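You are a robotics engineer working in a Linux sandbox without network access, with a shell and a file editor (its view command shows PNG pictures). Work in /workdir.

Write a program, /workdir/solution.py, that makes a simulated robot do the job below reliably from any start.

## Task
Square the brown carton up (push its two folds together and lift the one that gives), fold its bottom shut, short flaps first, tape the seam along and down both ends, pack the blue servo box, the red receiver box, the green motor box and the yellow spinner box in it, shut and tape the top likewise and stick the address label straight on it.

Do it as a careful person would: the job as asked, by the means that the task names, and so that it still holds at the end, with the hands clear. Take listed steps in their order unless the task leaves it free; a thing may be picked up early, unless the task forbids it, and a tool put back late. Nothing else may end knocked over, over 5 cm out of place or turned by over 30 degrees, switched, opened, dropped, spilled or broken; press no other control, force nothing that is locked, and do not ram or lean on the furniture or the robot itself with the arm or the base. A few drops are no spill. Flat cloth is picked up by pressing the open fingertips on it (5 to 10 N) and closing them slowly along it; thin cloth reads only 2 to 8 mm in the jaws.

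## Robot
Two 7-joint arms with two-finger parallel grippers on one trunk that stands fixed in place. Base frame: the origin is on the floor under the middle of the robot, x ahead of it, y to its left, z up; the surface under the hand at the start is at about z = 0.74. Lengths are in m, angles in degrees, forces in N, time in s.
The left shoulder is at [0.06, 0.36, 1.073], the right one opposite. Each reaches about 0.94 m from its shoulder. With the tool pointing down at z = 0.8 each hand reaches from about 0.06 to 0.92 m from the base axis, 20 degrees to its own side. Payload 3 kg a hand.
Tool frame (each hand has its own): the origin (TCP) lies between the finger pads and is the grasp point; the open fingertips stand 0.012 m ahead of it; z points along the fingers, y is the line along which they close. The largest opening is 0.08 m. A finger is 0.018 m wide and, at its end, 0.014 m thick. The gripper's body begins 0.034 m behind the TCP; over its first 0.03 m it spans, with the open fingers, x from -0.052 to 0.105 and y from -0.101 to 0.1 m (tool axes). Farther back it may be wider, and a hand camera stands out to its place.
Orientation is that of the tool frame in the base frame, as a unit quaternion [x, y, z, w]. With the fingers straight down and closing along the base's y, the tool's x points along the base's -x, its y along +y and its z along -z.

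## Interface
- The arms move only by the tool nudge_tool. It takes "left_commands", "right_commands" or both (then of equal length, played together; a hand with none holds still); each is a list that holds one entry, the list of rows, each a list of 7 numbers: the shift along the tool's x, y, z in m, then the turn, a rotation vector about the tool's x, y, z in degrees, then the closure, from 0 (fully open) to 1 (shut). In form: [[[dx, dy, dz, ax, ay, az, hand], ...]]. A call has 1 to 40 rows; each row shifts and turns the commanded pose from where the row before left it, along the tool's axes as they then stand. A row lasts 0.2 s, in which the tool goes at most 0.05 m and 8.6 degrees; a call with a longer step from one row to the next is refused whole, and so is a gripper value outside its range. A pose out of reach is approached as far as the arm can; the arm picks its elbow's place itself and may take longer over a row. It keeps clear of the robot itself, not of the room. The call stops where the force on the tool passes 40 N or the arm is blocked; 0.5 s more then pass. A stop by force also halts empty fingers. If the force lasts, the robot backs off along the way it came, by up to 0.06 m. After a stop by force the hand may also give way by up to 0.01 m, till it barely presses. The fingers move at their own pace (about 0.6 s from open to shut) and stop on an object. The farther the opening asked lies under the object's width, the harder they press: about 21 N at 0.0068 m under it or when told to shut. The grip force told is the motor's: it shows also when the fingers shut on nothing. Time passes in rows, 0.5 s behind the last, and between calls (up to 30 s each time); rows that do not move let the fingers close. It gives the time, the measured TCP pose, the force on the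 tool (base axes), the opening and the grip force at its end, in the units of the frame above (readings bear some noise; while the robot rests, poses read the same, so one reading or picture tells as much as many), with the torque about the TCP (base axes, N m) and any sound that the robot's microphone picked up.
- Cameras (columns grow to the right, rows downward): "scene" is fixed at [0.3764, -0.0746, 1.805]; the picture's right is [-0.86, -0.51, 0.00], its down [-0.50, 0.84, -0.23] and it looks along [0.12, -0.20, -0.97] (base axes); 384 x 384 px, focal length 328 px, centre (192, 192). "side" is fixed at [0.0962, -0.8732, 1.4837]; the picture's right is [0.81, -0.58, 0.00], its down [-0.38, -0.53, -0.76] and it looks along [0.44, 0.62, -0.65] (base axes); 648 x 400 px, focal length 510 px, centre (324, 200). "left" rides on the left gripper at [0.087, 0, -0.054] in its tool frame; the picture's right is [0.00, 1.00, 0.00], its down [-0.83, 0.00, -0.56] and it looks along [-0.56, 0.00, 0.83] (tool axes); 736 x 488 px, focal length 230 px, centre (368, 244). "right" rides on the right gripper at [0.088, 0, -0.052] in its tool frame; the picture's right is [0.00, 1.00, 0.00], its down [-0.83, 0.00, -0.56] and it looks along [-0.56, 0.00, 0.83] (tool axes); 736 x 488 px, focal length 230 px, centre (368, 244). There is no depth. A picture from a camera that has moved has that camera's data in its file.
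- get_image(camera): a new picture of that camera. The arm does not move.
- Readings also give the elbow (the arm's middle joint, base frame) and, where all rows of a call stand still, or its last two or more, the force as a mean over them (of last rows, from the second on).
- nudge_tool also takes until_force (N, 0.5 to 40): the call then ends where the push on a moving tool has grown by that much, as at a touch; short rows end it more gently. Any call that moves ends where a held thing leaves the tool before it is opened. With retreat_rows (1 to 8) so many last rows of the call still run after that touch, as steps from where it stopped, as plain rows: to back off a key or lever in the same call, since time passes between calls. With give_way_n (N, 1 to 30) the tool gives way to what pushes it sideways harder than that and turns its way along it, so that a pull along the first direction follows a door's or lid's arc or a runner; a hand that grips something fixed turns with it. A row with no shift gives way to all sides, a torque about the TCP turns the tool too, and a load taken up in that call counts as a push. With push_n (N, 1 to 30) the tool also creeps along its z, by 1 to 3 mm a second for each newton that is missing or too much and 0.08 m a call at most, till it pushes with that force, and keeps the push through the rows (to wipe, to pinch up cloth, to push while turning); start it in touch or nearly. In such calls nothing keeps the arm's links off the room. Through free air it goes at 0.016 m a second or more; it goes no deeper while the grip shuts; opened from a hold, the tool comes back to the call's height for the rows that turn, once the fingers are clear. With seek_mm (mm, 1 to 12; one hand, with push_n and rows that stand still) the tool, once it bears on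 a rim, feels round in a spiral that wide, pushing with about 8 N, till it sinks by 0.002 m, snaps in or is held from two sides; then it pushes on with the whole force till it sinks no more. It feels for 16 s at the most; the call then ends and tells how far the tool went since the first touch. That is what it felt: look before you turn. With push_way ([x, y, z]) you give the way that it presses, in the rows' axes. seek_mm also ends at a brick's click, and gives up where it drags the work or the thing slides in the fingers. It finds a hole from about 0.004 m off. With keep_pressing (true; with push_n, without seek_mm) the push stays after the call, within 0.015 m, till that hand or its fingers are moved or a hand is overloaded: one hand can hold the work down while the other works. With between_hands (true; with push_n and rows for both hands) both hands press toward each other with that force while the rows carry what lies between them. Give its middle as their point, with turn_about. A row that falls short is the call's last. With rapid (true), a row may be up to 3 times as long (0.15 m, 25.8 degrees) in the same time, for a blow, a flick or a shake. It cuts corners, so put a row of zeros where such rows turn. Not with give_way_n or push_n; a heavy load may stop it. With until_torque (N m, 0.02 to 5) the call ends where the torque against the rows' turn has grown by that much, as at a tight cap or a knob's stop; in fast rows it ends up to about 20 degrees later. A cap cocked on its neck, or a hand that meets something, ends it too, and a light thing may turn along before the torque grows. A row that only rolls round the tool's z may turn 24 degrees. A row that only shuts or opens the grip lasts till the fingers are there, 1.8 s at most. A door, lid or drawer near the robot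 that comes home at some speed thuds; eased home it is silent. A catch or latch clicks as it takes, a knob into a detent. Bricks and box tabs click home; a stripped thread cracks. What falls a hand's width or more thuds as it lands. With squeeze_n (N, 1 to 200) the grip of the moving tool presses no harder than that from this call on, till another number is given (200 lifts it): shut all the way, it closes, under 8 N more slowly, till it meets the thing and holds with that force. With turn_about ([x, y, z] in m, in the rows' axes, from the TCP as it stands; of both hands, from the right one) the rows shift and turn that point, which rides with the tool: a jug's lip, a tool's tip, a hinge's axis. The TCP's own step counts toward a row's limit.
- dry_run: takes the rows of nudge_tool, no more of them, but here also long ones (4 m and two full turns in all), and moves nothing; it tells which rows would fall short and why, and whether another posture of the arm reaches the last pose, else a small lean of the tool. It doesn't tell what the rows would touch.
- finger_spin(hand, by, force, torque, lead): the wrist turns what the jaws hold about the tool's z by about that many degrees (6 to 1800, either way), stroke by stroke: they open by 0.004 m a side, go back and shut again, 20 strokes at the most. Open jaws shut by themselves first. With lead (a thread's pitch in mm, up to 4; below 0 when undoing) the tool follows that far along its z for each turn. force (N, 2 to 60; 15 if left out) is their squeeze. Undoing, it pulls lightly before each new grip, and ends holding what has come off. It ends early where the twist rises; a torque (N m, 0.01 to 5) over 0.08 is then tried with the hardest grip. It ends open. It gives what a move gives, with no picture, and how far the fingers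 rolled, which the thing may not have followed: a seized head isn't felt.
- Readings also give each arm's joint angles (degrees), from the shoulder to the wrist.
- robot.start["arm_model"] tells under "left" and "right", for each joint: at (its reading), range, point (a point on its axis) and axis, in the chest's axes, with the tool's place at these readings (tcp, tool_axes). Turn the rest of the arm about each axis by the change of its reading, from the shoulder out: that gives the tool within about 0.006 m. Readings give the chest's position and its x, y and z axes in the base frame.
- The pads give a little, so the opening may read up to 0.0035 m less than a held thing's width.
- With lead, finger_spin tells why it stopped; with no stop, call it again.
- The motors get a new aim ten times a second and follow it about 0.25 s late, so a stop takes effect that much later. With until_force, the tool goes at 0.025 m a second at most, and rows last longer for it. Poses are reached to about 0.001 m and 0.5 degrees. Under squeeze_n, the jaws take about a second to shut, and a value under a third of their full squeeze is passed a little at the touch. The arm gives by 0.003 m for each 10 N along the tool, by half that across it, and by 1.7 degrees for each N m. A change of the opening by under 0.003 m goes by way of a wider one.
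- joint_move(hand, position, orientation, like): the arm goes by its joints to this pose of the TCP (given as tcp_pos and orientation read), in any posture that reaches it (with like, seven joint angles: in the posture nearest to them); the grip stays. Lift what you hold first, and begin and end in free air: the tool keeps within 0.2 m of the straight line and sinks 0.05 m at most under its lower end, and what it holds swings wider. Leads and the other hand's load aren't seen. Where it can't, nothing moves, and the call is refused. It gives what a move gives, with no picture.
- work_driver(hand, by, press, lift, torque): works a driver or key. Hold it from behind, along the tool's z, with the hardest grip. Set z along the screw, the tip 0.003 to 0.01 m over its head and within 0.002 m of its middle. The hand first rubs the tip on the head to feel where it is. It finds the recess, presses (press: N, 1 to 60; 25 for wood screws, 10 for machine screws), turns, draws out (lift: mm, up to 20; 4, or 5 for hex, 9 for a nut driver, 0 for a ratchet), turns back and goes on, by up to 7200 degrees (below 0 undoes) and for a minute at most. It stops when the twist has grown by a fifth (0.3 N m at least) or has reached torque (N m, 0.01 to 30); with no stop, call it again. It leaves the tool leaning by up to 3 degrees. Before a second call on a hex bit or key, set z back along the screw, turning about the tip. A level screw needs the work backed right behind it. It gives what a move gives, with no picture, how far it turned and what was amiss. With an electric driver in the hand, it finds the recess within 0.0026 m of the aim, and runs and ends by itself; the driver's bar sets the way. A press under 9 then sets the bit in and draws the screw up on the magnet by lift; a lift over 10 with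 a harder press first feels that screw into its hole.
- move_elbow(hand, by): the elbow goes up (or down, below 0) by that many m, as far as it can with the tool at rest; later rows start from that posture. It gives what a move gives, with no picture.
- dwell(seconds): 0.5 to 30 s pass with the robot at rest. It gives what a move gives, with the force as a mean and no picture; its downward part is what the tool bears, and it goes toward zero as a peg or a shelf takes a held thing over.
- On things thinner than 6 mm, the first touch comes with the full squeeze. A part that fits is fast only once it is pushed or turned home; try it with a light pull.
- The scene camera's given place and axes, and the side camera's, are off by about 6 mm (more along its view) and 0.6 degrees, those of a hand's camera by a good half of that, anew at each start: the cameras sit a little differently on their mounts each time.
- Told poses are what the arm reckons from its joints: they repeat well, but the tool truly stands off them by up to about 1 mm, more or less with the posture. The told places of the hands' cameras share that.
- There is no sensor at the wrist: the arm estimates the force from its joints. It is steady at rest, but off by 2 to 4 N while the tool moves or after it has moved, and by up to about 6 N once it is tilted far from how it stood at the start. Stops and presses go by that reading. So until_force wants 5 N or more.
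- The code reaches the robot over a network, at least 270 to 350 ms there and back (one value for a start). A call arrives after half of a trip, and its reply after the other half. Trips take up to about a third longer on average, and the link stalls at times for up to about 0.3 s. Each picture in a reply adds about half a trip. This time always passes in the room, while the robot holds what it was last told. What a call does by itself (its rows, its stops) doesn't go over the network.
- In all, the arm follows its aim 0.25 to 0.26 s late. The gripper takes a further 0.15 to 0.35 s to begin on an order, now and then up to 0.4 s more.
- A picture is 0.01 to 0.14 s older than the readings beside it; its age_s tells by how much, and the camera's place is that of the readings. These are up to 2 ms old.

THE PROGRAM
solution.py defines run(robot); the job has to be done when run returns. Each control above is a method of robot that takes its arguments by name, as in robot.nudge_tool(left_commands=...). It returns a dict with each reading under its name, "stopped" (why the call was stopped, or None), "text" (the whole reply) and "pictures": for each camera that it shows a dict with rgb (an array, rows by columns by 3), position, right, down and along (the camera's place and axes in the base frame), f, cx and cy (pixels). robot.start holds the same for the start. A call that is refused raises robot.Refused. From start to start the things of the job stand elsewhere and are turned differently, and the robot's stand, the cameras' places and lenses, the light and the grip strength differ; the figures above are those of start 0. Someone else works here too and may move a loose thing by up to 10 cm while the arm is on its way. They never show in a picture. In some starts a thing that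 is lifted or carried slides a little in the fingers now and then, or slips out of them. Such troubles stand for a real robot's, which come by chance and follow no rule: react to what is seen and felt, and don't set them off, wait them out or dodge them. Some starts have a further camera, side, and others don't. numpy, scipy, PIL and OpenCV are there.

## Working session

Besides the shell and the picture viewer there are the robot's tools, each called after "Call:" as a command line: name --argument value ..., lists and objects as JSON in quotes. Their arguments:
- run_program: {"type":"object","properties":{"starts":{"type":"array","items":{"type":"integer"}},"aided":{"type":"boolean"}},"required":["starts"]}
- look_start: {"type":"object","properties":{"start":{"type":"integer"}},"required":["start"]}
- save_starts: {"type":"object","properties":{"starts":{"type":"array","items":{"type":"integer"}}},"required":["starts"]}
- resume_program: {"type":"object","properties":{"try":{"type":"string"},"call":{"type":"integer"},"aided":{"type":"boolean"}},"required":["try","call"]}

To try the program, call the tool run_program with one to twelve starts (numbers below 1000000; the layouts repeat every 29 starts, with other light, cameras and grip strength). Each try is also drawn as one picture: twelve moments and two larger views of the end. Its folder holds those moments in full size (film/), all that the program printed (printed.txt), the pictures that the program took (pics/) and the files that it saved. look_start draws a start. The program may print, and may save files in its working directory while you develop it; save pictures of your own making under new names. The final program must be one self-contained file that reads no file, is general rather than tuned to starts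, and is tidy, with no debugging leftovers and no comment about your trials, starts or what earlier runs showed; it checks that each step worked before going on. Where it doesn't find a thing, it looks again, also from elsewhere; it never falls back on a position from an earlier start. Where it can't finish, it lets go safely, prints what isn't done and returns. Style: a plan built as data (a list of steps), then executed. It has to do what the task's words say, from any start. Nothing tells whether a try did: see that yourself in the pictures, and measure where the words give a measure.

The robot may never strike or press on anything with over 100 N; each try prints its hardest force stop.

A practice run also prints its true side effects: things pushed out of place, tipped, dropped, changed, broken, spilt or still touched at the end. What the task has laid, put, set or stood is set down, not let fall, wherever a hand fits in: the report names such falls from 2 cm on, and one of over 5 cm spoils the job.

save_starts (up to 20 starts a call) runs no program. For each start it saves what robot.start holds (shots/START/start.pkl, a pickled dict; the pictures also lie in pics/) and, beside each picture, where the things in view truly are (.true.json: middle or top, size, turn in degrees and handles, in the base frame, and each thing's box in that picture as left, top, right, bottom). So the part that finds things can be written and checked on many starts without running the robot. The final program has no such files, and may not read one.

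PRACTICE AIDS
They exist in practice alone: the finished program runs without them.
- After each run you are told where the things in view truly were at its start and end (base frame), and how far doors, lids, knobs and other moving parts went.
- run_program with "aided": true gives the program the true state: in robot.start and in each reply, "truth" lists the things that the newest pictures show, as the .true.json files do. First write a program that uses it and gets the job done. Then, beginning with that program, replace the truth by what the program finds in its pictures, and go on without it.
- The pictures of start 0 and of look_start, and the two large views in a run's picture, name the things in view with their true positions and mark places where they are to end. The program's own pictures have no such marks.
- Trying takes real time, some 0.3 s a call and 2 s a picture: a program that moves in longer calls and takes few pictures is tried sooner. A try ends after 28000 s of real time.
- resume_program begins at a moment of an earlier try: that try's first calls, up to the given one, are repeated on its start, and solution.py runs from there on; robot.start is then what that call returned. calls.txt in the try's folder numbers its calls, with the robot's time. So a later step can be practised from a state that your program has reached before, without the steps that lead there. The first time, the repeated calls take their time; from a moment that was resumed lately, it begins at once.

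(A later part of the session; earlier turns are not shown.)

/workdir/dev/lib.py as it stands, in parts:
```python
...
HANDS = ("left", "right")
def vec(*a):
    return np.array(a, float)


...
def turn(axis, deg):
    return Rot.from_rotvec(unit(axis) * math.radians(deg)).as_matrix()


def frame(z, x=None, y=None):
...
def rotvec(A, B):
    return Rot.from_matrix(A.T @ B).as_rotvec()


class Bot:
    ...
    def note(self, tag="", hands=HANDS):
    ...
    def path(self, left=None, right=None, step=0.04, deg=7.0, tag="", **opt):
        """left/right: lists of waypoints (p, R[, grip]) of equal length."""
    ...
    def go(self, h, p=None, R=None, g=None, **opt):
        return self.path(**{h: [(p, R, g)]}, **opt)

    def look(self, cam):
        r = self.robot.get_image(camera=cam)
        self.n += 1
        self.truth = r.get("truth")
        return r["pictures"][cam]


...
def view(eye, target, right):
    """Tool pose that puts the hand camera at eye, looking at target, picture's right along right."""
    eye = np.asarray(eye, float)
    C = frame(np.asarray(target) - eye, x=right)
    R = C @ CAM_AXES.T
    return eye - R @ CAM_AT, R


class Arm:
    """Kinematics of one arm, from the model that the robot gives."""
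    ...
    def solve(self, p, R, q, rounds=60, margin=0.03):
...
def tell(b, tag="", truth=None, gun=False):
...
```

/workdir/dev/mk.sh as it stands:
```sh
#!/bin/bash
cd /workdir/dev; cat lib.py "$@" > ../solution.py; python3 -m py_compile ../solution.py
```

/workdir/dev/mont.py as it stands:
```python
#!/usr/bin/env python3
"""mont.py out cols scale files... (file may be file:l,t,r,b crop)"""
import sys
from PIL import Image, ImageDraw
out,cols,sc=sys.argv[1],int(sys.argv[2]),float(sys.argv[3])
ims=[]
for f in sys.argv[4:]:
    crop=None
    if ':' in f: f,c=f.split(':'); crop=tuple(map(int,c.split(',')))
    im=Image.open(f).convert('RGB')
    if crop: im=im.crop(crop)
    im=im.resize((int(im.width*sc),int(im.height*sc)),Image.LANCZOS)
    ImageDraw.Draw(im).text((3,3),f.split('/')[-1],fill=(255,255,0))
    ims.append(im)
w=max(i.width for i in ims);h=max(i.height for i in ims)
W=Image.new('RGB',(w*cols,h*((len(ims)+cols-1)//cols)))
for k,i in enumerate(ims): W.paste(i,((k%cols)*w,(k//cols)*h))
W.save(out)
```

Call:
run_program --starts '[10]' --aided true

```text
start 10: the program ran to its end; ended at 33 s after 20 calls; force stops 0; side effects: parcel right is still touched; parcel back is still touched; picture: runs/009_start10/film.png
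truly, at the start (base frame, m): brown carton middle [0.538, -0.269, 0.742], turned -90.0 degrees; blue servo box middle [0.733, -0.023, 0.754], turned -156.0 degrees; brown carton inside top [0.494, -0.269, 0.818], turned -90.0 degrees; red receiver box middle [0.469, -0.076, 0.752], turned -161.0 degrees; green motor box middle [0.393, -0.022, 0.76], turned -1.0 degrees; yellow spinner box middle [0.595, -0.012, 0.758], turned 171.0 degrees; address label middle [0.743, -0.144, 0.815], turned -90.0 degrees; brown carton back bottom flap middle [0.449, -0.419, 0.751], turned to 0.0 degrees (shut 90.0, open 0.0); brown carton back wall middle [0.538, -0.419, 0.751], turned to 178.0 degrees (shut 90.0, open 0.0); brown carton back top flap middle [0.627, -0.419, 0.751], turned to 0.0 degrees (shut 90.0, open 0.0); grey sock middle [0.705, 0.126, 0.771], its own corners (two of the hem, then the upper outer ends) [[0.659, 0.146, 0.743], [0.695, 0.106, 0.754], [0.713, 0.134, 0.741], [0.73, 0.181, 0.742]], the middle of its top edge [0.713, 0.139, 0.83], 22% lying open; red tape gun middle [0.582, -0.66, 0.769], turned 10.0 degrees; grey sock middle [0.561, 0.13, 0.769], its own corners (two of the hem, then the upper outer ends) [[0.535, 0.095, 0.745], [0.59, 0.147, 0.749], [0.548, 0.166, 0.75], [0.593, 0.171, 0.75]], the middle of its top edge [0.559, 0.091, 0.775], 21% lying open; brown carton front bottom flap middle [0.449, -0.269, 0.742], turned to 0.0 degrees (shut 90.0, open 0.0); brown carton left bottom flap middle [0.453, -0.239, 0.748], turned to 0.0 degrees (shut 90.0, open 0.0); brown carton left wall middle [0.538, -0.239, 0.748], turned to 2.0 degrees (shut 90.0, open 0.0)
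truly, at the end (base frame, m): brown carton middle [0.539, -0.298, 0.742], turned -90.0 degrees; blue servo box middle [0.733, -0.023, 0.754], turned -156.0 degrees; red receiver box middle [0.469, -0.076, 0.752], turned -161.0 degrees; green motor box middle [0.393, -0.022, 0.76], turned -1.0 degrees; yellow spinner box middle [0.595, -0.012, 0.758], turned 171.0 degrees; address label middle [0.743, -0.144, 0.815], turned -90.0 degrees; brown carton left wall middle [0.539, -0.216, 0.815], turned to 71.2 degrees (shut 90.0, open 0.0); brown carton right wall middle [0.539, -0.429, 0.814], turned to 71.2 degrees (shut 90.0, open 0.0); brown carton back wall middle [0.54, -0.346, 0.887], turned to 108.8 degrees (shut 90.0, open 0.0); brown carton left bottom flap middle [0.454, -0.216, 0.815], turned to 0.0 degrees (shut 90.0, open 0.0); brown carton left top flap middle [0.624, -0.216, 0.815], turned to 0.0 degrees (shut 90.0, open 0.0); brown carton right bottom flap middle [0.454, -0.429, 0.814], turned to -0.0 degrees (shut 90.0, open 0.0); brown carton right top flap middle [0.624, -0.429, 0.814], turned to -0.0 degrees (shut 90.0, open 0.0); brown carton back bottom flap middle [0.451, -0.346, 0.888], turned to 0.0 degrees (shut 90.0, open 0.0); brown carton back top flap middle [0.628, -0.346, 0.887], turned to 0.0 degrees (shut 90.0, open 0.0); brown carton front bottom flap middle [0.451, -0.298, 0.742], turned to 0.0 degrees (shut 90.0, open 0.0)
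truly, parts that move: brown carton back bottom flap turns from 90 (shut) to 0 (open) degrees: 0 at the start, 0 to 0 on the way, 0 at the end; brown carton back wall turns from 90 (shut) to 0 (open) degrees: 178 at the start, 74.2 to 178 on the way, 108.8 at the end; brown carton back top flap turns from 90 (shut) to 0 (open) degrees: 0 at the start, 0 to 0 on the way, 0 at the end; brown carton front bottom flap turns from 90 (shut) to 0 (open) degrees: 0 at the start, 0 to 0 on the way, 0 at the end; brown carton left bottom flap turns from 90 (shut) to 0 (open) degrees: 0 at the start, 0 to 0 on the way, 0 at the end; brown carton left wall turns from 90 (shut) to 0 (open) degrees: 2 at the start, 2 to 105.8 on the way, 71.2 at the end; brown carton left top flap turns from 90 (shut) to 0 (open) degrees: 0 at the start, 0 to 0 on the way, 0 at the end; brown carton front top flap turns from 90 (shut) to 0 (open) degrees: 0 at the start, 0 to 0.3 on the way, 0.3 at the end
[1] t3 |L 538,-142,873 e0,0,0 F-1,-0,2 w80.0 |R 538,-544,874 e-0,-0,-0 F0,1,0 w0.0
[2] t6 |L 539,-142,754 e1,1,0 F-3,-1,1 w0.0 |R 537,-543,755 e-1,0,0 F0,1,1 w0.0
[3] t8 |L 539,-153,754 e1,3,0 F-3,7,2 w0.0 |R 537,-531,755 e-1,-2,0 F0,-6,-1 w0.0
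[4] t10 |R 537,-531,770 e-1,-2,0 F-0,-3,-1 w0.0
   T : C[0.538, -0.269, 0.746] y-90 t2 Bb=0 Bt=0 Bw=178 Fb=0 Ft=0 Lb=0 Lt=0 Lw=2 
[5] t11 |L 539,-154,754 e1,4,0 F-5,13,4 w0.0 |R 537,-531,771 e-1,-4,1 F-0,-8,-1 w0.0
   T : C[0.539, -0.269, 0.746] y-90 t3 Bb=0 Bt=0 Bw=178 Fb=0 Ft=0 Lb=0 Lt=0 Lw=2 
[6] t12 |L 539,-154,754 e1,6,0 F-4,15,4 w0.0 |R 536,-531,771 e-2,-7,1 F-1,-14,1 w0.0
   T : C[0.538, -0.269, 0.746] y-90 t3 Bb=0 Bt=0 Bw=178 Fb=0 Ft=0 Lb=0 Lt=0 Lw=2 
[7] t13 |L 540,-154,753 e2,8,-0 F-5,19,4 w0.0 |R 536,-531,771 e-2,-8,1 F0,-19,2 w0.0
   T : C[0.539, -0.269, 0.742] y-90 t0 Bb=0 Bt=0 Bw=172 Fb=0 Ft=0 Lb=0 Lt=0 Lw=8 
[8] t17 |L 540,-154,753 e2,3,-0 F-3,10,4 w0.0 |R 538,-511,830 e-1,-2,0 F-1,-6,1 w0.0
   T : C[0.54, -0.27, 0.742] y-90 t0 Bb=0 Bt=0 Bw=148 Fb=0 Ft=0 Lb=0 Lt=0 Lw=32 
[9]tilt t18 |L 539,-154,754 e1,2,-0 F-2,5,2 w0.0 |R 537,-511,830 e-1,-1,1 F-1,-5,1 w0.0
[10]a45 t20 |R 538,-487,861 e-0,-1,1 F0,-4,1 w0.0
   T : C[0.538, -0.272, 0.742] y-90 t0 Bb=0 Bt=0 Bw=132 Fb=0 Ft=0 Lb=0 Lt=0 Lw=48 
[11]tilt t21 |L 538,-153,755 e0,0,0 F-4,2,4 w0.0 |R 538,-487,861 e-0,-1,1 F-2,-4,1 w0.0
[12]a60 t23 |R 537,-455,885 e-1,-0,0 F0,-1,-0 w0.0
   T : C[0.538, -0.272, 0.745] y-90 t2 Bb=0 Bt=0 Bw=115 Fb=0 Ft=0 Lb=0 Lt=0 Lw=65 
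[13]tilt t24 |L 538,-154,755 e0,-0,0 F-4,1,2 w0.0 |R 537,-455,885 e-1,-1,1 F-0,-2,2 w0.0
[14]a75 t25 |R 537,-419,899 e-1,-0,-1 F0,-2,-1 w0.0
   T : C[0.538, -0.273, 0.746] y-90 t2 Bb=0 Bt=0 Bw=100 Fb=0 Ft=0 Lb=0 Lt=0 Lw=80 
[15]tilt t26 |L 538,-154,755 e0,-0,0 F-4,-0,3 w0.0 |R 537,-419,899 e-1,-0,-0 F0,-1,-1 w0.0
[16]a90 t28 |R 538,-379,905 e-1,0,0 F-1,-4,0 w0.0
   T : C[0.539, -0.305, 0.746] y-90 t0 Bb=0 Bt=0 Bw=74 Fb=0 Ft=0 Lb=0 Lt=0 Lw=106 
[19]back t32 |R 538,-458,899 e0,-4,14 F-6,-9,32 w0.0
   T : C[0.539, -0.299, 0.742] y-90 t0 Bb=0 Bt=0 Bw=109 Fb=0 Ft=0 Lb=0 Lt=0 Lw=71
```

```bash
cd /workdir/runs/009_start10/; ls pics/*.png film; ../../dev/mont.py /tmp/m.png 2 1.2 $(ls pics/0*_side.png | grep -v 000_ | sort) film/07*.png film/09*.png
```

```text
pics/000_left.png
pics/000_right.png
pics/000_scene.png
pics/000_side.png
pics/022_side.png
pics/023_scene.png
pics/025_side.png

film:
00_0s.png
01_6s.png
02_6s.png
03_12s.png
04_17s.png
05_17s.png
06_23s.png
07_23s.png
08_28s.png
09_29s.png
10_29s.png
11_33s.png
```

View /tmp/m.png

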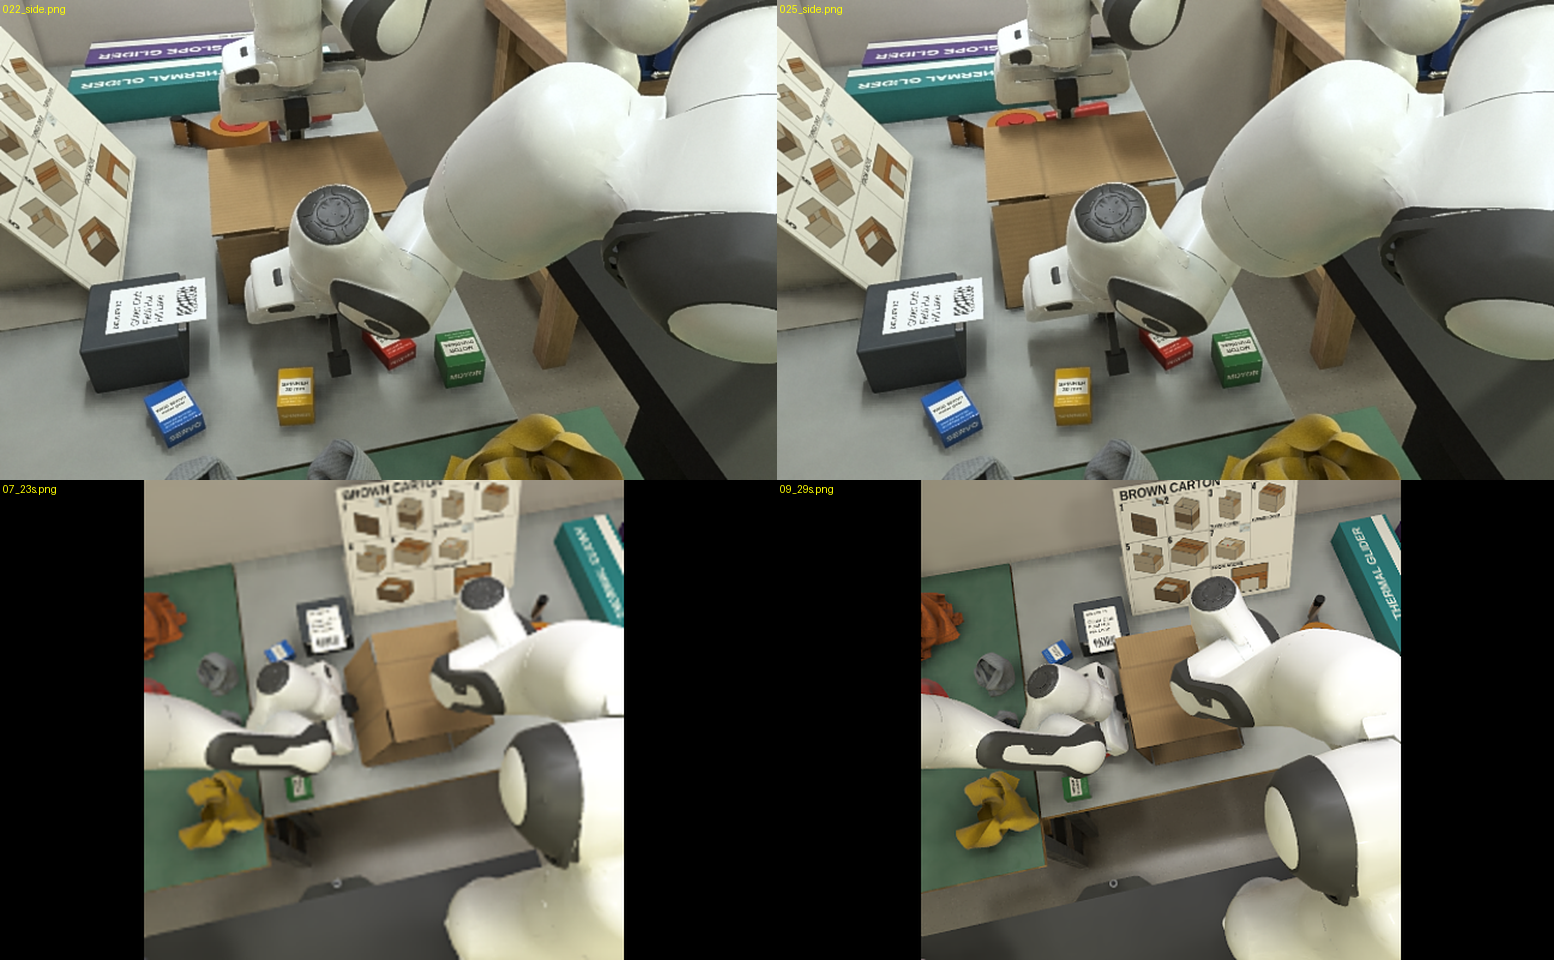

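```bash
cd /workdir/dev; cat > e3.py <<'E'

def run(robot):
    b = Bot(robot); tell(b)
    p,R=b.cmd['right']
    for k in range(1,5):
        b.go('right',p+vec(0,-0.02,0.004)*k,step=0.005); tell(b)
    b.path(left=[(b.cmd['left'][0]+vec(0,0.03,0.03),None),(b.cmd['left'][0]+vec(0,0.08,0.2),None)], right=[(p+vec(0,-0.12,0.05),None),(p+vec(0,-0.15,0.1),None)]); tell(b)
    for k in range(3):
        b.last=robot.dwell(seconds=10); tell(b)
E
./mk.sh e3.py
```

```text
(no output)
```

Call:
resume_program --try "009_start10" --call 16 --aided true

```text
start 10: the program ran to its end; ended at 71 s after 8 calls; force stops 0; side effects: none; picture: runs/010_start10/film.png
truly, at the start (base frame, m): brown carton middle [0.538, -0.269, 0.742], turned -90.0 degrees; blue servo box middle [0.733, -0.023, 0.754], turned -156.0 degrees; brown carton inside top [0.494, -0.269, 0.818], turned -90.0 degrees; red receiver box middle [0.469, -0.076, 0.752], turned -161.0 degrees; green motor box middle [0.393, -0.022, 0.76], turned -1.0 degrees; yellow spinner box middle [0.595, -0.012, 0.758], turned 171.0 degrees; address label middle [0.743, -0.144, 0.815], turned -90.0 degrees; brown carton back bottom flap middle [0.449, -0.419, 0.751], turned to 0.0 degrees (shut 90.0, open 0.0); brown carton back wall middle [0.538, -0.419, 0.751], turned to 178.0 degrees (shut 90.0, open 0.0); brown carton back top flap middle [0.627, -0.419, 0.751], turned to 0.0 degrees (shut 90.0, open 0.0); grey sock middle [0.705, 0.126, 0.771], its own corners (two of the hem, then the upper outer ends) [[0.659, 0.146, 0.743], [0.695, 0.106, 0.754], [0.713, 0.134, 0.741], [0.73, 0.181, 0.742]], the middle of its top edge [0.713, 0.139, 0.83], 22% lying open; red tape gun middle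 [0.582, -0.66, 0.769], turned 10.0 degrees; grey sock middle [0.561, 0.13, 0.769], its own corners (two of the hem, then the upper outer ends) [[0.535, 0.095, 0.745], [0.59, 0.147, 0.749], [0.548, 0.166, 0.75], [0.593, 0.171, 0.75]], the middle of its top edge [0.559, 0.091, 0.775], 21% lying open; brown carton front bottom flap middle [0.449, -0.269, 0.742], turned to 0.0 degrees (shut 90.0, open 0.0); brown carton left bottom flap middle [0.453, -0.239, 0.748], turned to 0.0 degrees (shut 90.0, open 0.0); brown carton left wall middle [0.538, -0.239, 0.748], turned to 2.0 degrees (shut 90.0, open 0.0)
truly, at the end (base frame, m): brown carton middle [0.539, -0.275, 0.742], turned -90.0 degrees; blue servo box middle [0.733, -0.023, 0.754], turned -156.0 degrees; brown carton inside top [0.494, -0.275, 0.818], turned -90.0 degrees; red receiver box middle [0.469, -0.076, 0.752], turned -161.0 degrees; green motor box middle [0.393, -0.022, 0.76], turned -1.0 degrees; yellow spinner box middle [0.595, -0.012, 0.758], turned 171.0 degrees; address label middle [0.743, -0.144, 0.815], turned -90.0 degrees; brown carton back wall middle [0.538, -0.382, 0.85], turned to 135.8 degrees (shut 90.0, open 0.0); brown carton left wall middle [0.539, -0.222, 0.797], turned to 44.2 degrees (shut 90.0, open 0.0); brown carton right wall middle [0.538, -0.435, 0.795], turned to 44.2 degrees (shut 90.0, open 0.0); brown carton back bottom flap middle [0.449, -0.382, 0.85], turned to 0.0 degrees (shut 90.0, open 0.0); brown carton back top flap middle [0.627, -0.382, 0.85], turned to 0.0 degrees (shut 90.0, open 0.0); brown carton left bottom flap middle [0.454, -0.222, 0.797], turned to 0.0 degrees (shut 90.0, open 0.0); brown carton left top flap middle [0.624, -0.222, 0.797],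 turned to 0.0 degrees (shut 90.0, open 0.0); brown carton right bottom flap middle [0.453, -0.435, 0.795], turned to -0.0 degrees (shut 90.0, open 0.0); brown carton right top flap middle [0.623, -0.435, 0.795], turned to -0.0 degrees (shut 90.0, open 0.0)
truly, parts that move: brown carton back bottom flap turns from 90 (shut) to 0 (open) degrees: 0 at the start, 0 to 0 on the way, 0 at the end; brown carton back wall turns from 90 (shut) to 0 (open) degrees: 178 at the start, 74.5 to 178 on the way, 135.8 at the end; brown carton back top flap turns from 90 (shut) to 0 (open) degrees: 0 at the start, 0 to 0 on the way, 0 at the end; brown carton front bottom flap turns from 90 (shut) to 0 (open) degrees: 0 at the start, 0 to 0 on the way, 0 at the end; brown carton left bottom flap turns from 90 (shut) to 0 (open) degrees: 0 at the start, 0 to 0 on the way, 0 at the end; brown carton left wall turns from 90 (shut) to 0 (open) degrees: 2 at the start, 2 to 105.5 on the way, 44.2 at the end; brown carton left top flap turns from 90 (shut) to 0 (open) degrees: 0 at the start, 0 to 0 on the way, 0 at the end; brown carton front top flap turns from 90 (shut) to 0 (open) degrees: 0 at the start, 0 to 0 on the way, 0 at the end
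   T : C[0.539, -0.305, 0.746] y-90 t0 Bb=0 Bt=0 Bw=74 Fb=0 Ft=0 Lb=0 Lt=0 Lw=106 
[1] t30 |R 538,-400,908 e0,-0,-1 F-1,0,-0 w0.0
   T : C[0.539, -0.285, 0.742] y-90 t0 Bb=0 Bt=0 Bw=91 Fb=0 Ft=0 Lb=0 Lt=0 Lw=89 
[2] t32 |R 537,-419,913 e-0,0,-0 F-0,2,0 w0.0
   T : C[0.539, -0.275, 0.742] y-90 t0 Bb=0 Bt=0 Bw=136 Fb=0 Ft=0 Lb=0 Lt=0 Lw=44 
[3] t34 |R 538,-439,916 e-0,0,-0 F-0,2,1 w0.0
   T : C[0.539, -0.275, 0.742] y-90 t0 Bb=0 Bt=0 Bw=136 Fb=0 Ft=0 Lb=0 Lt=0 Lw=44 
[4] t36 |R 537,-459,920 e-0,0,-1 F-1,2,0 w0.0
   T : C[0.539, -0.275, 0.742] y-90 t0 Bb=0 Bt=0 Bw=136 Fb=0 Ft=0 Lb=0 Lt=0 Lw=44 
[5] t38 |L 538,-74,954 e-1,-2,-2 F-2,-2,-0 w0.0 |R 537,-530,1003 e-1,-1,-2 F-0,2,-1 w0.0
   T : C[0.539, -0.275, 0.742] y-90 t0 Bb=0 Bt=0 Bw=136 Lb=0 Lt=0 Lw=44 
   T : C[0.539, -0.275, 0.742] y-90 t0 Bb=0 Bt=0 Bw=136 Lb=0 Lt=0 Lw=44 
   T : C[0.539, -0.275, 0.742] y-90 t0 Bb=0 Bt=0 Bw=136 Lb=0 Lt=0 Lw=44 
   T : C[0.539, -0.275, 0.742] y-90 t0 Bb=0 Bt=0 Bw=136 Lb=0 Lt=0 Lw=44
```

```bash
cd /workdir; cat > dev/pic.py <<'E'
import json, numpy as np, cv2
from PIL import Image
def load(f):
    f=f[:-4] if f.endswith('.png') else f
    d=json.load(open(f+'.json'))
    for k in ('position','right','down','along'): d[k]=np.array(d[k],float)
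    d['rgb']=np.array(Image.open(f+'.png').convert('RGB')); return d
def ray(p,u,v):
    d=p['along']+p['right']*(u-p['cx'])/p['f']+p['down']*(v-p['cy'])/p['f']; return d/np.linalg.norm(d)
def onz(p,u,v,z):
    d=ray(p,u,v); return p['position']+d*(z-p['position'][2])/d[2]
def tri(obs):
    A=np.zeros((3,3));b=np.zeros(3)
    for p,u,v in obs:
        d=ray(p,u,v);M=np.eye(3)-np.outer(d,d);A+=M;b+=M@p['position']
    return np.linalg.solve(A,b)
def proj(p,P):
    d=np.asarray(P)-p['position']; w=d@p['along']
    return np.stack([p['cx']+p['f']*(d@p['right'])/w,p['cy']+p['f']*(d@p['down'])/w],-1)
def ortho(p,o,a,b,na,nb,res):
    i,j=np.meshgrid(np.arange(na),np.arange(nb))
    P=np.asarray(o)+i[...,None]*res*np.asarray(a)+j[...,None]*res*np.asarray(b)
    uv=(proj(p,P)-0.5).astype(np.float32)
    return cv2.remap(p['rgb'],uv[...,0],uv[...,1],cv2.INTER_CUBIC)
E
cat > /tmp/t.py <<'E'
import sys; sys.path.insert(0,'/workdir/dev')
from pic import *
P={k:load(f'/workdir/runs/004_start10/pics/{k}_right') for k in ['002','005','007']}
Q=load('/workdir/runs/003_start10/pics/006_right')
a=np.radians(10); u=np.array([np.cos(a),np.sin(a),0]); v=np.array([-np.sin(a),np.cos(a),0]); c=np.array([0.582,-0.66,0])
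def g(p): return np.round([(p-c)@u,(p-c)@v,p[2]-0.74],4)
print('hub',g(tri([(P['002'],398,176),(P['005'],970-736,274),(P['007'],351,772-488)])))
print('roller top',g(tri([(P['002'],290+143/4,250+492/4),(P['005'],330+(822-520)/4,200+432/4),(P['007'],410+(1353-1040)/4,190+465/4)])))
print('blade tip top',g(tri([(P['002'],290+296/4,250+391/4),(P['005'],330+(763-520)/4,200+355/4),(P['007'],410+(1347-1040)/4,190+412/4)])))
print('blade root top',g(tri([(P['002'],290+222/4,250+351/4),(P['007'],410+(1283-1040)/4,190+443/4)])))
print('handle',g(np.array([0.493,-0.693,0.769])))
ims=[]
for p,z in [(P['002'],0.795),(Q,0.785)]:
    o=c-0.18*u+0.09*v+np.array([0,0,z])
    im=ortho(p,o,u,-v,1440,720,0.00025).copy()
    for k in range(0,37,2):
        cv2.line(im,(k*40,0),(k*40,720),(0,255,255) if k==18 else (90,90,255),1); cv2.putText(im,str(k-18),(k*40+2,14),0,0.5,(0,0,0))
    for k in range(1,19,2):
        cv2.line(im,(0,k*40),(1440,k*40),(0,255,255) if k==9 else (90,90,255),1); cv2.putText(im,str(9-k),(2,k*40-2),0,0.5,(0,0,0))
    ims.append(im)
Image.fromarray(np.vstack(ims)).resize((1080,1080)).save('/tmp/m.png')
E
python3 /tmp/t.py
```

```text
hub [0.0351 0.0113 0.0557]
roller top [ 0.1428 -0.051   0.0572]
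blade tip top [ 0.132  -0.0254  0.0558]
blade root top [ 0.1242 -0.0359  0.0561]
handle [-0.0934 -0.017   0.029 ]
```

View /tmp/m.png

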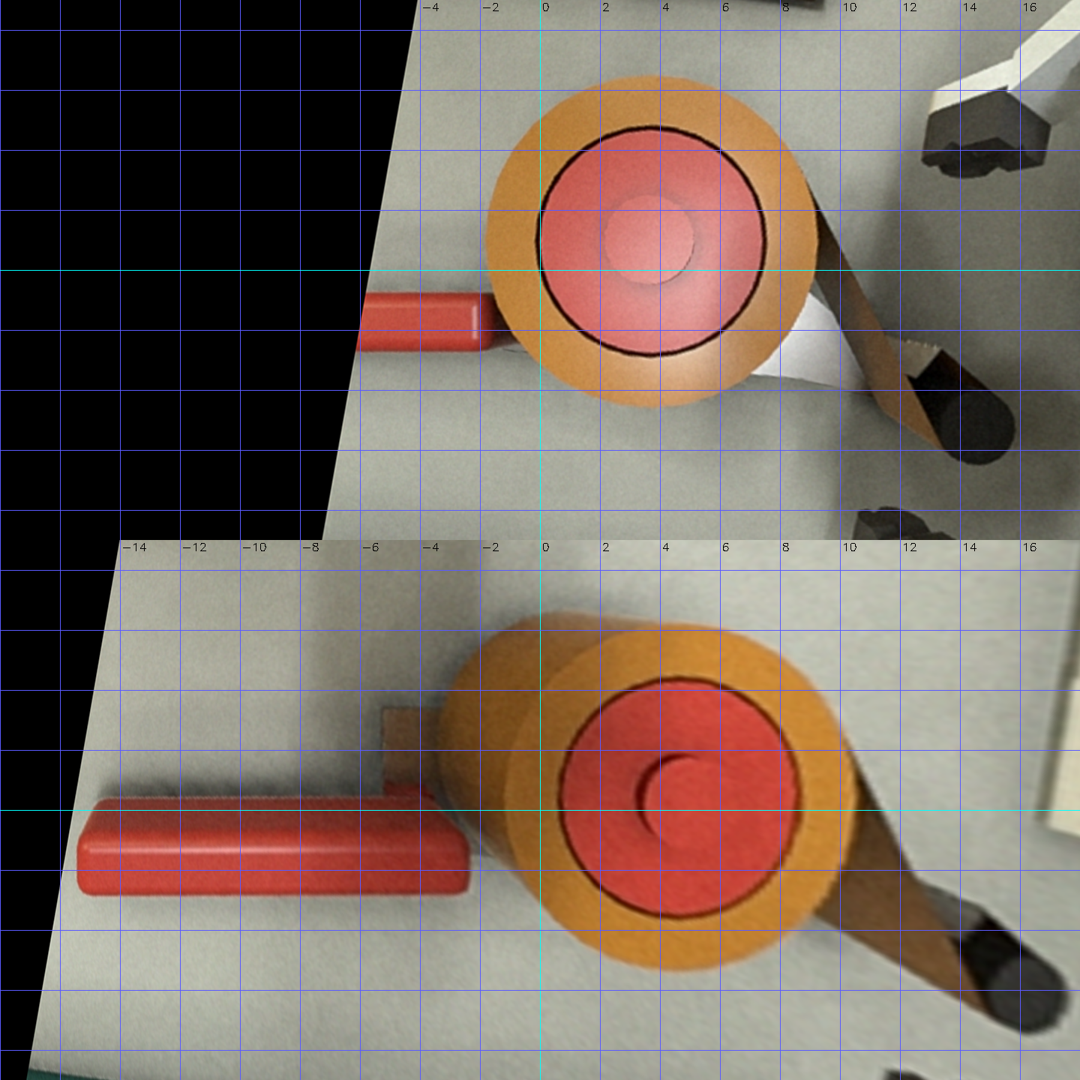

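```bash
cd /workdir/dev; cat > /tmp/t.py <<'E'
import sys; sys.path.insert(0,'/workdir/dev')
from lib import *
import pickle
st=pickle.load(open('/workdir/shots/10/start.pkl','rb'))
A=Arm(st,'right')
# gun frame origin at roller centre; grasp point in the gun frame
G=vec(-0.187,0.033,-0.004)
def tool(roller,t,al,gam=0,flip=1):
    a=math.radians(al); u=-math.cos(a)*t-math.sin(a)*Z; v=-math.sin(a)*t+math.cos(a)*Z; w=np.cross(u,v)
    M=np.column_stack([u,v,w]); g=math.radians(gam)
    return roller+M@G, M@frame(vec(math.sin(g),0,-math.cos(g)),y=Y*flip)
for yaw in [180,150,120,90,210]:
  t=turn(Z,yaw)@X
  for flip in (1,-1):
   for c in [vec(0.55,-0.3,0),vec(0.62,-0.3,0)]:
    q=A.at.copy(); out=[]
    p0=vec(0.54,-0.68,0.95); R0=frame(-Z,y=Y*flip); q,e=A.solve(p0,R0,q+vec(0,0,0,0,0,0,0 if flip==1 else 2.5*np.sign(-45-q[6]*57)),200)
    for s,z,al in [(-0.12,1.0,95),(-0.12,0.79,95),(-0.105,0.853,90),(0,0.853,60),(0.105,0.853,40),(0.117,0.79,35),(0.117,0.79,60),(-0.105,0.93,90),(0.117,0.87,35)]:
        p1,R1=tool(c+t*s+Z*z,t,al,0,flip)
        for k in np.linspace(0,1,12):
            q,e=A.solve(p0+(p1-p0)*k,R0@Rot.from_rotvec(rotvec(R0,R1)*k).as_matrix(),q)
        p0,R0=p1,R1
        m=np.degrees(np.minimum(q-A.low,A.high-q)); out.append(f"{m.min():.0f}j{m.argmin()+1}" if e<1e-3 else 'X')
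    print(yaw,flip,c[:2],out,np.degrees(q).round())
E
python3 /tmp/t.py
```

```text
180 1 [ 0.55 -0.3 ] ['51j7', '55j2', '66j2', '35j4', '10j4', '11j4', '18j4', '65j7', '7j4'] [-29. -12.  -6. 167.  58. 103. -33.]
180 1 [ 0.62 -0.3 ] ['43j7', '42j2', '54j2', '47j4', '21j4', '21j4', '29j4', '58j7', '17j4'] [-31.  -3.   3. 157.  65. 102. -31.]
180 -1 [ 0.55 -0.3 ] ['67j2', '49j2', '61j2', '33j7', '2j7', '2j7', '15j4', '48j1', '3j4'] [  32.  -39.  -75.  171.   40.   78. -195.]
180 -1 [ 0.62 -0.3 ] ['52j2', '36j2', '48j2', '39j7', '3j7', '2j7', '27j4', '46j2', '8j7'] [-126.   27.   97.  159.   53.   81. -201.]
150 1 [ 0.55 -0.3 ] ['57j7', '60j4', '52j4', '16j4', '2j4', '2j4', '2j2', '45j2', '2j4'] [ 71. -86. -90. 172. 133.   5. -97.]
150 1 [ 0.62 -0.3 ] ['54j7', '60j2', '66j5', '28j4', '4j4', '5j4', '12j4', '66j4', '2j4'] [ 38. -21. -34. 172. 120.  66. -40.]
150 -1 [ 0.55 -0.3 ] ['60j4', '60j4', '52j4', '16j4', 'X', 'X', '2j4', '52j4', 'X'] [  17.  -22.  -10.  172.  115.   70. -207.]
150 -1 [ 0.62 -0.3 ] ['73j2', '54j2', '65j2', '28j4', '2j4', 'X', '9j4', '24j1', 'X'] [ -29.  -21.   38.  172.  127.   85. -207.]
120 1 [ 0.55 -0.3 ] ['39j4', '37j4', '31j4', '10j5', '2j5', '3j2', '2j2', '2j5', 'X'] [ 103.  -97. -108.  165.  162.   59. -148.]
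120 1 [ 0.62 -0.3 ] ['47j5', '38j5', '37j5', '12j5', 'X', '2j2', '2j2', '2j5', 'X'] [ 108.  -97. -104.  154.  162.   53. -144.]
120 -1 [ 0.55 -0.3 ] ['38j4', '38j4', '32j4', '6j5', 'X', 'X', 'X', '34j4', 'X'] [ -11.  -25.   43.  166.  162.   57. -207.]
120 -1 [ 0.62 -0.3 ] ['47j5', '46j5', '41j5', '11j5', 'X', 'X', 'X', '2j1', 'X'] [-137.    2.  162.  150.  162.   55. -207.]
90 1 [ 0.55 -0.3 ] ['2j5', 'X', 'X', '8j5', '28j5', '25j5', '22j5', 'X', '30j5'] [   9.   11.   35.  141. -134.   72.  -81.]
90 1 [ 0.62 -0.3 ] ['4j5', 'X', 'X', 'X', '12j1', '2j1', '3j5', 'X', '7j1'] [ 157.  -32. -117.  132. -149.   79.  -95.]
90 -1 [ 0.55 -0.3 ] ['X', '2j2', 'X', '10j5', '2j7', '2j7', '29j7', 'X', '2j7'] [ -57.  -78.   93.  129. -126.   11. -207.]
90 -1 [ 0.62 -0.3 ] ['X', 'X', 'X', '6j5', '2j7', '2j7', '27j5', 'X', '2j7'] [ 110.   75.  -84.  119. -130.   14. -207.]
210 1 [ 0.55 -0.3 ] ['43j7', '40j2', '52j2', '58j6', '43j4', '43j4', '48j4', '58j6', '41j4'] [-30.  13.  -6. 133.  29. 121. -40.]
210 1 [ 0.62 -0.3 ] ['X', 'X', '8j2', '2j2', '2j2', '2j2', '10j2', '16j2', '4j2'] [-109.   95.   83.  126.   -8.  102.   32.]
210 -1 [ 0.55 -0.3 ] ['50j2', '36j2', '47j2', '39j7', '3j7', '2j7', '30j7', '49j2', '2j7'] [ -88.   21.   52.  134.   24.  114. -207.]
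210 -1 [ 0.62 -0.3 ] ['X', 'X', '8j2', '2j2', '2j2', '2j2', '10j2', '16j2', '4j2'] [-109.   95.   83.  126.   -8.  102. -148.]
```

```bash
cd /workdir/dev; cat >> lib.py <<'E'


def thing(T, name):
    for t in T or []:
        if t["name"] == name:
            return t


GRASP = vec(-0.187, 0.033, -0.004)


def gun_axes(t, al):
    a = math.radians(al)
    u = -math.cos(a) * t - math.sin(a) * Z
    v = -math.sin(a) * t + math.cos(a) * Z
    return np.column_stack([u, v, np.cross(u, v)])


def gun_tool(roller, M, gam=0):
    g = math.radians(gam)
    return roller + M @ GRASP, M @ frame(vec(math.sin(g), 0, -math.cos(g)), y=Y)


def rest(b, s=0.6, tag='', hands=HANDS):
    b.last = b.robot.dwell(seconds=s); b.n += 1
    b.note(tag + ' dwell', hands)
    print('    torque', [b.last[h + '_ft_torque'] for h in hands], 'grip', [b.last[h + '_grasp_force'] for h in hands])
E
cat > e4.py <<'E'

def run(robot):
    b = Bot(robot)
    M=turn(Z,10); roller=vec(0.582,-0.66,0.769)+M@vec(0.1415,-0.0505,0)
    p,R=gun_tool(roller,M)
    RL=frame(-Z,x=Y)
    b.path(right=[(p+Z*0.1,R,0.3)],left=[(vec(0.5,-0.18,0.85),RL,1)])
    rest(b,hands=['right'])
    b.path(right=[(p,R,0.3)],step=0.02)
    b.path(right=[(p,R,1)]); b.look('right'); tell(b,'',b.truth,1)
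    b.path(right=[(p+Z*0.03,R,1)],step=0.005); rest(b,hands=['right']); tell(b,'',None,1)
    b.path(right=[(p+Z*0.15,R,1)],step=0.02); rest(b,hands=['right']); b.look('right'); tell(b,'',b.truth,1)
    t=-X
    r0=vec(0.64,-0.40,0.7525+0.012)
    b.path(right=[gun_tool(r0+Z*0.1,gun_axes(t,70)),gun_tool(r0+Z*0.02,gun_axes(t,70))],step=0.02,deg=4); rest(b,hands=['right'])
    b.path(left=[view([0.55,-0.17,0.88],[0.58,-0.40,0.82],X)])
    b.look('left'); tell(b,'',b.truth,1); b.look('side'); tell(b,'',b.truth,1)
    print(thing(b.truth,'red tape gun'))
E
./mk.sh e4.py
```

```text
(no output)
```

Call:
run_program --starts '[10]' --aided true

```text
start 10: the program ran to its end; ended at 29 s after 15 calls; force stops 0; side effects: parcel gun is still touched; picture: runs/011_start10/film.png
truly, at the start (base frame, m): brown carton middle [0.538, -0.269, 0.742], turned -90.0 degrees; blue servo box middle [0.733, -0.023, 0.754], turned -156.0 degrees; brown carton inside top [0.494, -0.269, 0.818], turned -90.0 degrees; red receiver box middle [0.469, -0.076, 0.752], turned -161.0 degrees; green motor box middle [0.393, -0.022, 0.76], turned -1.0 degrees; yellow spinner box middle [0.595, -0.012, 0.758], turned 171.0 degrees; address label middle [0.743, -0.144, 0.815], turned -90.0 degrees; brown carton back bottom flap middle [0.449, -0.419, 0.751], turned to 0.0 degrees (shut 90.0, open 0.0); brown carton back wall middle [0.538, -0.419, 0.751], turned to 178.0 degrees (shut 90.0, open 0.0); brown carton back top flap middle [0.627, -0.419, 0.751], turned to 0.0 degrees (shut 90.0, open 0.0); grey sock middle [0.705, 0.126, 0.771], its own corners (two of the hem, then the upper outer ends) [[0.659, 0.146, 0.743], [0.695, 0.106, 0.754], [0.713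, 0.134, 0.741], [0.73, 0.181, 0.742]], the middle of its top edge [0.713, 0.139, 0.83], 22% lying open; red tape gun middle [0.582, -0.66, 0.769], turned 10.0 degrees; grey sock middle [0.561, 0.13, 0.769], its own corners (two of the hem, then the upper outer ends) [[0.535, 0.095, 0.745], [0.59, 0.147, 0.749], [0.548, 0.166, 0.75], [0.593, 0.171, 0.75]], the middle of its top edge [0.559, 0.091, 0.775], 21% lying open; brown carton front bottom flap middle [0.449, -0.269, 0.742], turned to 0.0 degrees (shut 90.0, open 0.0); brown carton left bottom flap middle [0.453, -0.239, 0.748], turned to 0.0 degrees (shut 90.0, open 0.0); brown carton left wall middle [0.538, -0.239, 0.748], turned to 2.0 degrees (shut 90.0, open 0.0)
truly, at the end (base frame, m): brown carton middle [0.538, -0.269, 0.742], turned -90.0 degrees; blue servo box middle [0.733, -0.023, 0.754], turned -156.0 degrees; brown carton inside top [0.494, -0.269, 0.818], turned -90.0 degrees; red receiver box middle [0.469, -0.076, 0.752], turned -161.0 degrees; green motor box middle [0.393, -0.022, 0.76], turned -1.0 degrees; yellow spinner box middle [0.595, -0.012, 0.758], turned 171.0 degrees; address label middle [0.743, -0.144, 0.815], turned -90.0 degrees; red tape gun middle [0.639, -0.4, 0.934], turned 1.0 degrees; brown carton left wall middle [0.538, -0.239, 0.748], turned to 2.0 degrees (shut 90.0, open 0.0); brown carton left top flap middle [0.623, -0.239, 0.748], turned to 0.0 degrees (shut 90.0, open 0.0); brown carton front top flap middle [0.627, -0.269, 0.742], turned to 0.0 degrees (shut 90.0, open 0.0); brown carton left bottom flap middle [0.453, -0.239, 0.748], turned to 0.0 degrees (shut 90.0, open 0.0); brown carton front bottom flap middle [0.449, -0.269, 0.742], turned to 0.0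 degrees (shut 90.0, open 0.0); brown carton back wall middle [0.538, -0.419, 0.751], turned to 178.0 degrees (shut 90.0, open 0.0); brown carton back top flap middle [0.627, -0.419, 0.751], turned to 0.0 degrees (shut 90.0, open 0.0); brown carton back bottom flap middle [0.449, -0.419, 0.751], turned to 0.0 degrees (shut 90.0, open 0.0)
truly, parts that move: brown carton back bottom flap turns from 90 (shut) to 0 (open) degrees: 0 at the start, 0 to 0 on the way, 0 at the end; brown carton back wall turns from 90 (shut) to 0 (open) degrees: 178 at the start, 178 to 178 on the way, 178 at the end; brown carton back top flap turns from 90 (shut) to 0 (open) degrees: 0 at the start, 0 to 0 on the way, 0 at the end; brown carton front bottom flap turns from 90 (shut) to 0 (open) degrees: 0 at the start, 0 to 0 on the way, 0 at the end; brown carton left bottom flap turns from 90 (shut) to 0 (open) degrees: 0 at the start, 0 to 0 on the way, 0 at the end; brown carton left wall turns from 90 (shut) to 0 (open) degrees: 2 at the start, 2 to 2 on the way, 2 at the end; brown carton left top flap turns from 90 (shut) to 0 (open) degrees: 0 at the start, 0 to 0 on the way, 0 at the end; brown carton front top flap turns from 90 (shut) to 0 (open) degrees: 0 at the start, 0 to 0 on the way, 0 at the end
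[1] t4 |L 500,-181,850 e0,-1,-0 F0,1,2 w0.0 |R 541,-685,865 e0,-0,-0 F0,1,-0 w56.0
[2] dwell t5 |R 540,-685,865 e-0,-0,-0 F-0,1,-0 w56.0
    torque [[-0.16, 0.13, 0.09]] grip [0.0]
[3] t7 |R 540,-685,765 e-1,-0,0 F-0,1,-0 w56.0
[4] t8 |R 540,-685,765 e-1,0,0 F1,1,-1 w21.9
   T : C[0.538, -0.269, 0.742] y-90 t0 Fb=0 Ft=0 Lb=0 Lt=0 Lw=2 Rt=-0 Rw=2 G[0.582, -0.66, 0.769] y10.0 t0 
[6] t11 |R 540,-685,795 e-1,-0,0 F0,2,-4 w21.9
[7] dwell t12 |R 540,-686,795 e-1,-0,-0 F0,2,-5 w21.9
    torque [[-0.32, 0.36, 0.09]] grip [34.1]
   T : C[0.538, -0.269, 0.742] y-90 t0 Fb=0 Ft=0 Lb=0 Lt=0 Lw=2 Rt=-0 Rw=2 G[0.582, -0.661, 0.798] y10.0 t0 
[8] t14 |R 539,-685,914 e-1,-0,-1 F0,0,-5 w21.9
[9] dwell t16 |R 539,-685,915 e-1,-0,-0 F-0,2,-4 w21.9
    torque [[-0.34, 0.32, 0.2]] grip [33.8]
   T : C[0.538, -0.269, 0.742] y-90 t0 Bb=0 Bw=178 Fb=0 Ft=0 Lb=0 Lt=0 Lw=2 G[0.582, -0.661, 0.918] y10.0 t0 
[11] t24 |R 607,-396,971 e-0,-1,-0 F1,-0,-1 w21.9
[12] dwell t25 |R 607,-396,971 e-0,-0,-0 F2,-0,-1 w21.9
    torque [[-0.48, 0.45, 0.19]] grip [33.4]
[13] t28 |L 562,-271,898 e0,-1,1 F-6,1,-0 w0.0
   T : C[0.538, -0.269, 0.742] y-90 t0 Bt=0 Bw=178 Fb=0 Ft=0 Lb=0 Lt=0 Lw=2 Rt=-0 G[0.639, -0.4, 0.934] y1.0 t90 
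   T : C[0.538, -0.269, 0.742] y-90 t0 Bt=0 Bw=178 Fb=0 Ft=0 Lb=0 Lt=0 Lw=2 Rt=-0 G[0.639, -0.4, 0.934] y1.0 t90 
{'name': 'red tape gun', 'centre': [0.639, -0.4, 0.934], 'size': [0.307, 0.125, 0.058], 'yaw': 1.0, 'tilt': 90, 'foot_top_z': [0.768, 1.099], 'handles': [[0.591, -0.4, 1.015]]}
```

```bash
cd /workdir/dev; cat > e5.py <<'E'

def run(robot):
    b = Bot(robot); t=-X
    R_=['right']
    r0=vec(0.64,-0.40,0.7525+0.012)
    def g(s,h,al,**k):
        b.path(right=[gun_tool(r0+t*s+Z*h,gun_axes(t,al))],tag=f'({s},{h},{al})',**k)
    Rv=frame(vec(0,-0.5,-0.87),x=Z)
    b.path(left=[(vec(0.54,-0.22,0.82),Rv,1),(vec(0.54,-0.22,0.775),Rv,1)])
    b.path(left=[(vec(0.54,-0.22,0.755),Rv,1)],step=0.003,until_force=8)
    b.look('left')
    for h in [0.004,0.0,-0.002,-0.004,-0.006]:
        g(0,h,70,step=0.003)
    for s in [0.01,0.04,0.08]:
        g(s,-0.005,70,step=0.005)
    rest(b,hands=R_); b.look('left'); tell(b,'',b.truth,1)
    g(0.08,0.01,70,step=0.003); g(0.12,0.03,70,step=0.005);  b.look('left')
    for al in [90,110,130,150]:
        g(0.12,0.03,al,deg=3);  b.look('left')
    g(0.16,0.06,120,step=0.005); b.look('left'); tell(b,'',b.truth,1)
E
./mk.sh e5.py
```

```text
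(no output)
```

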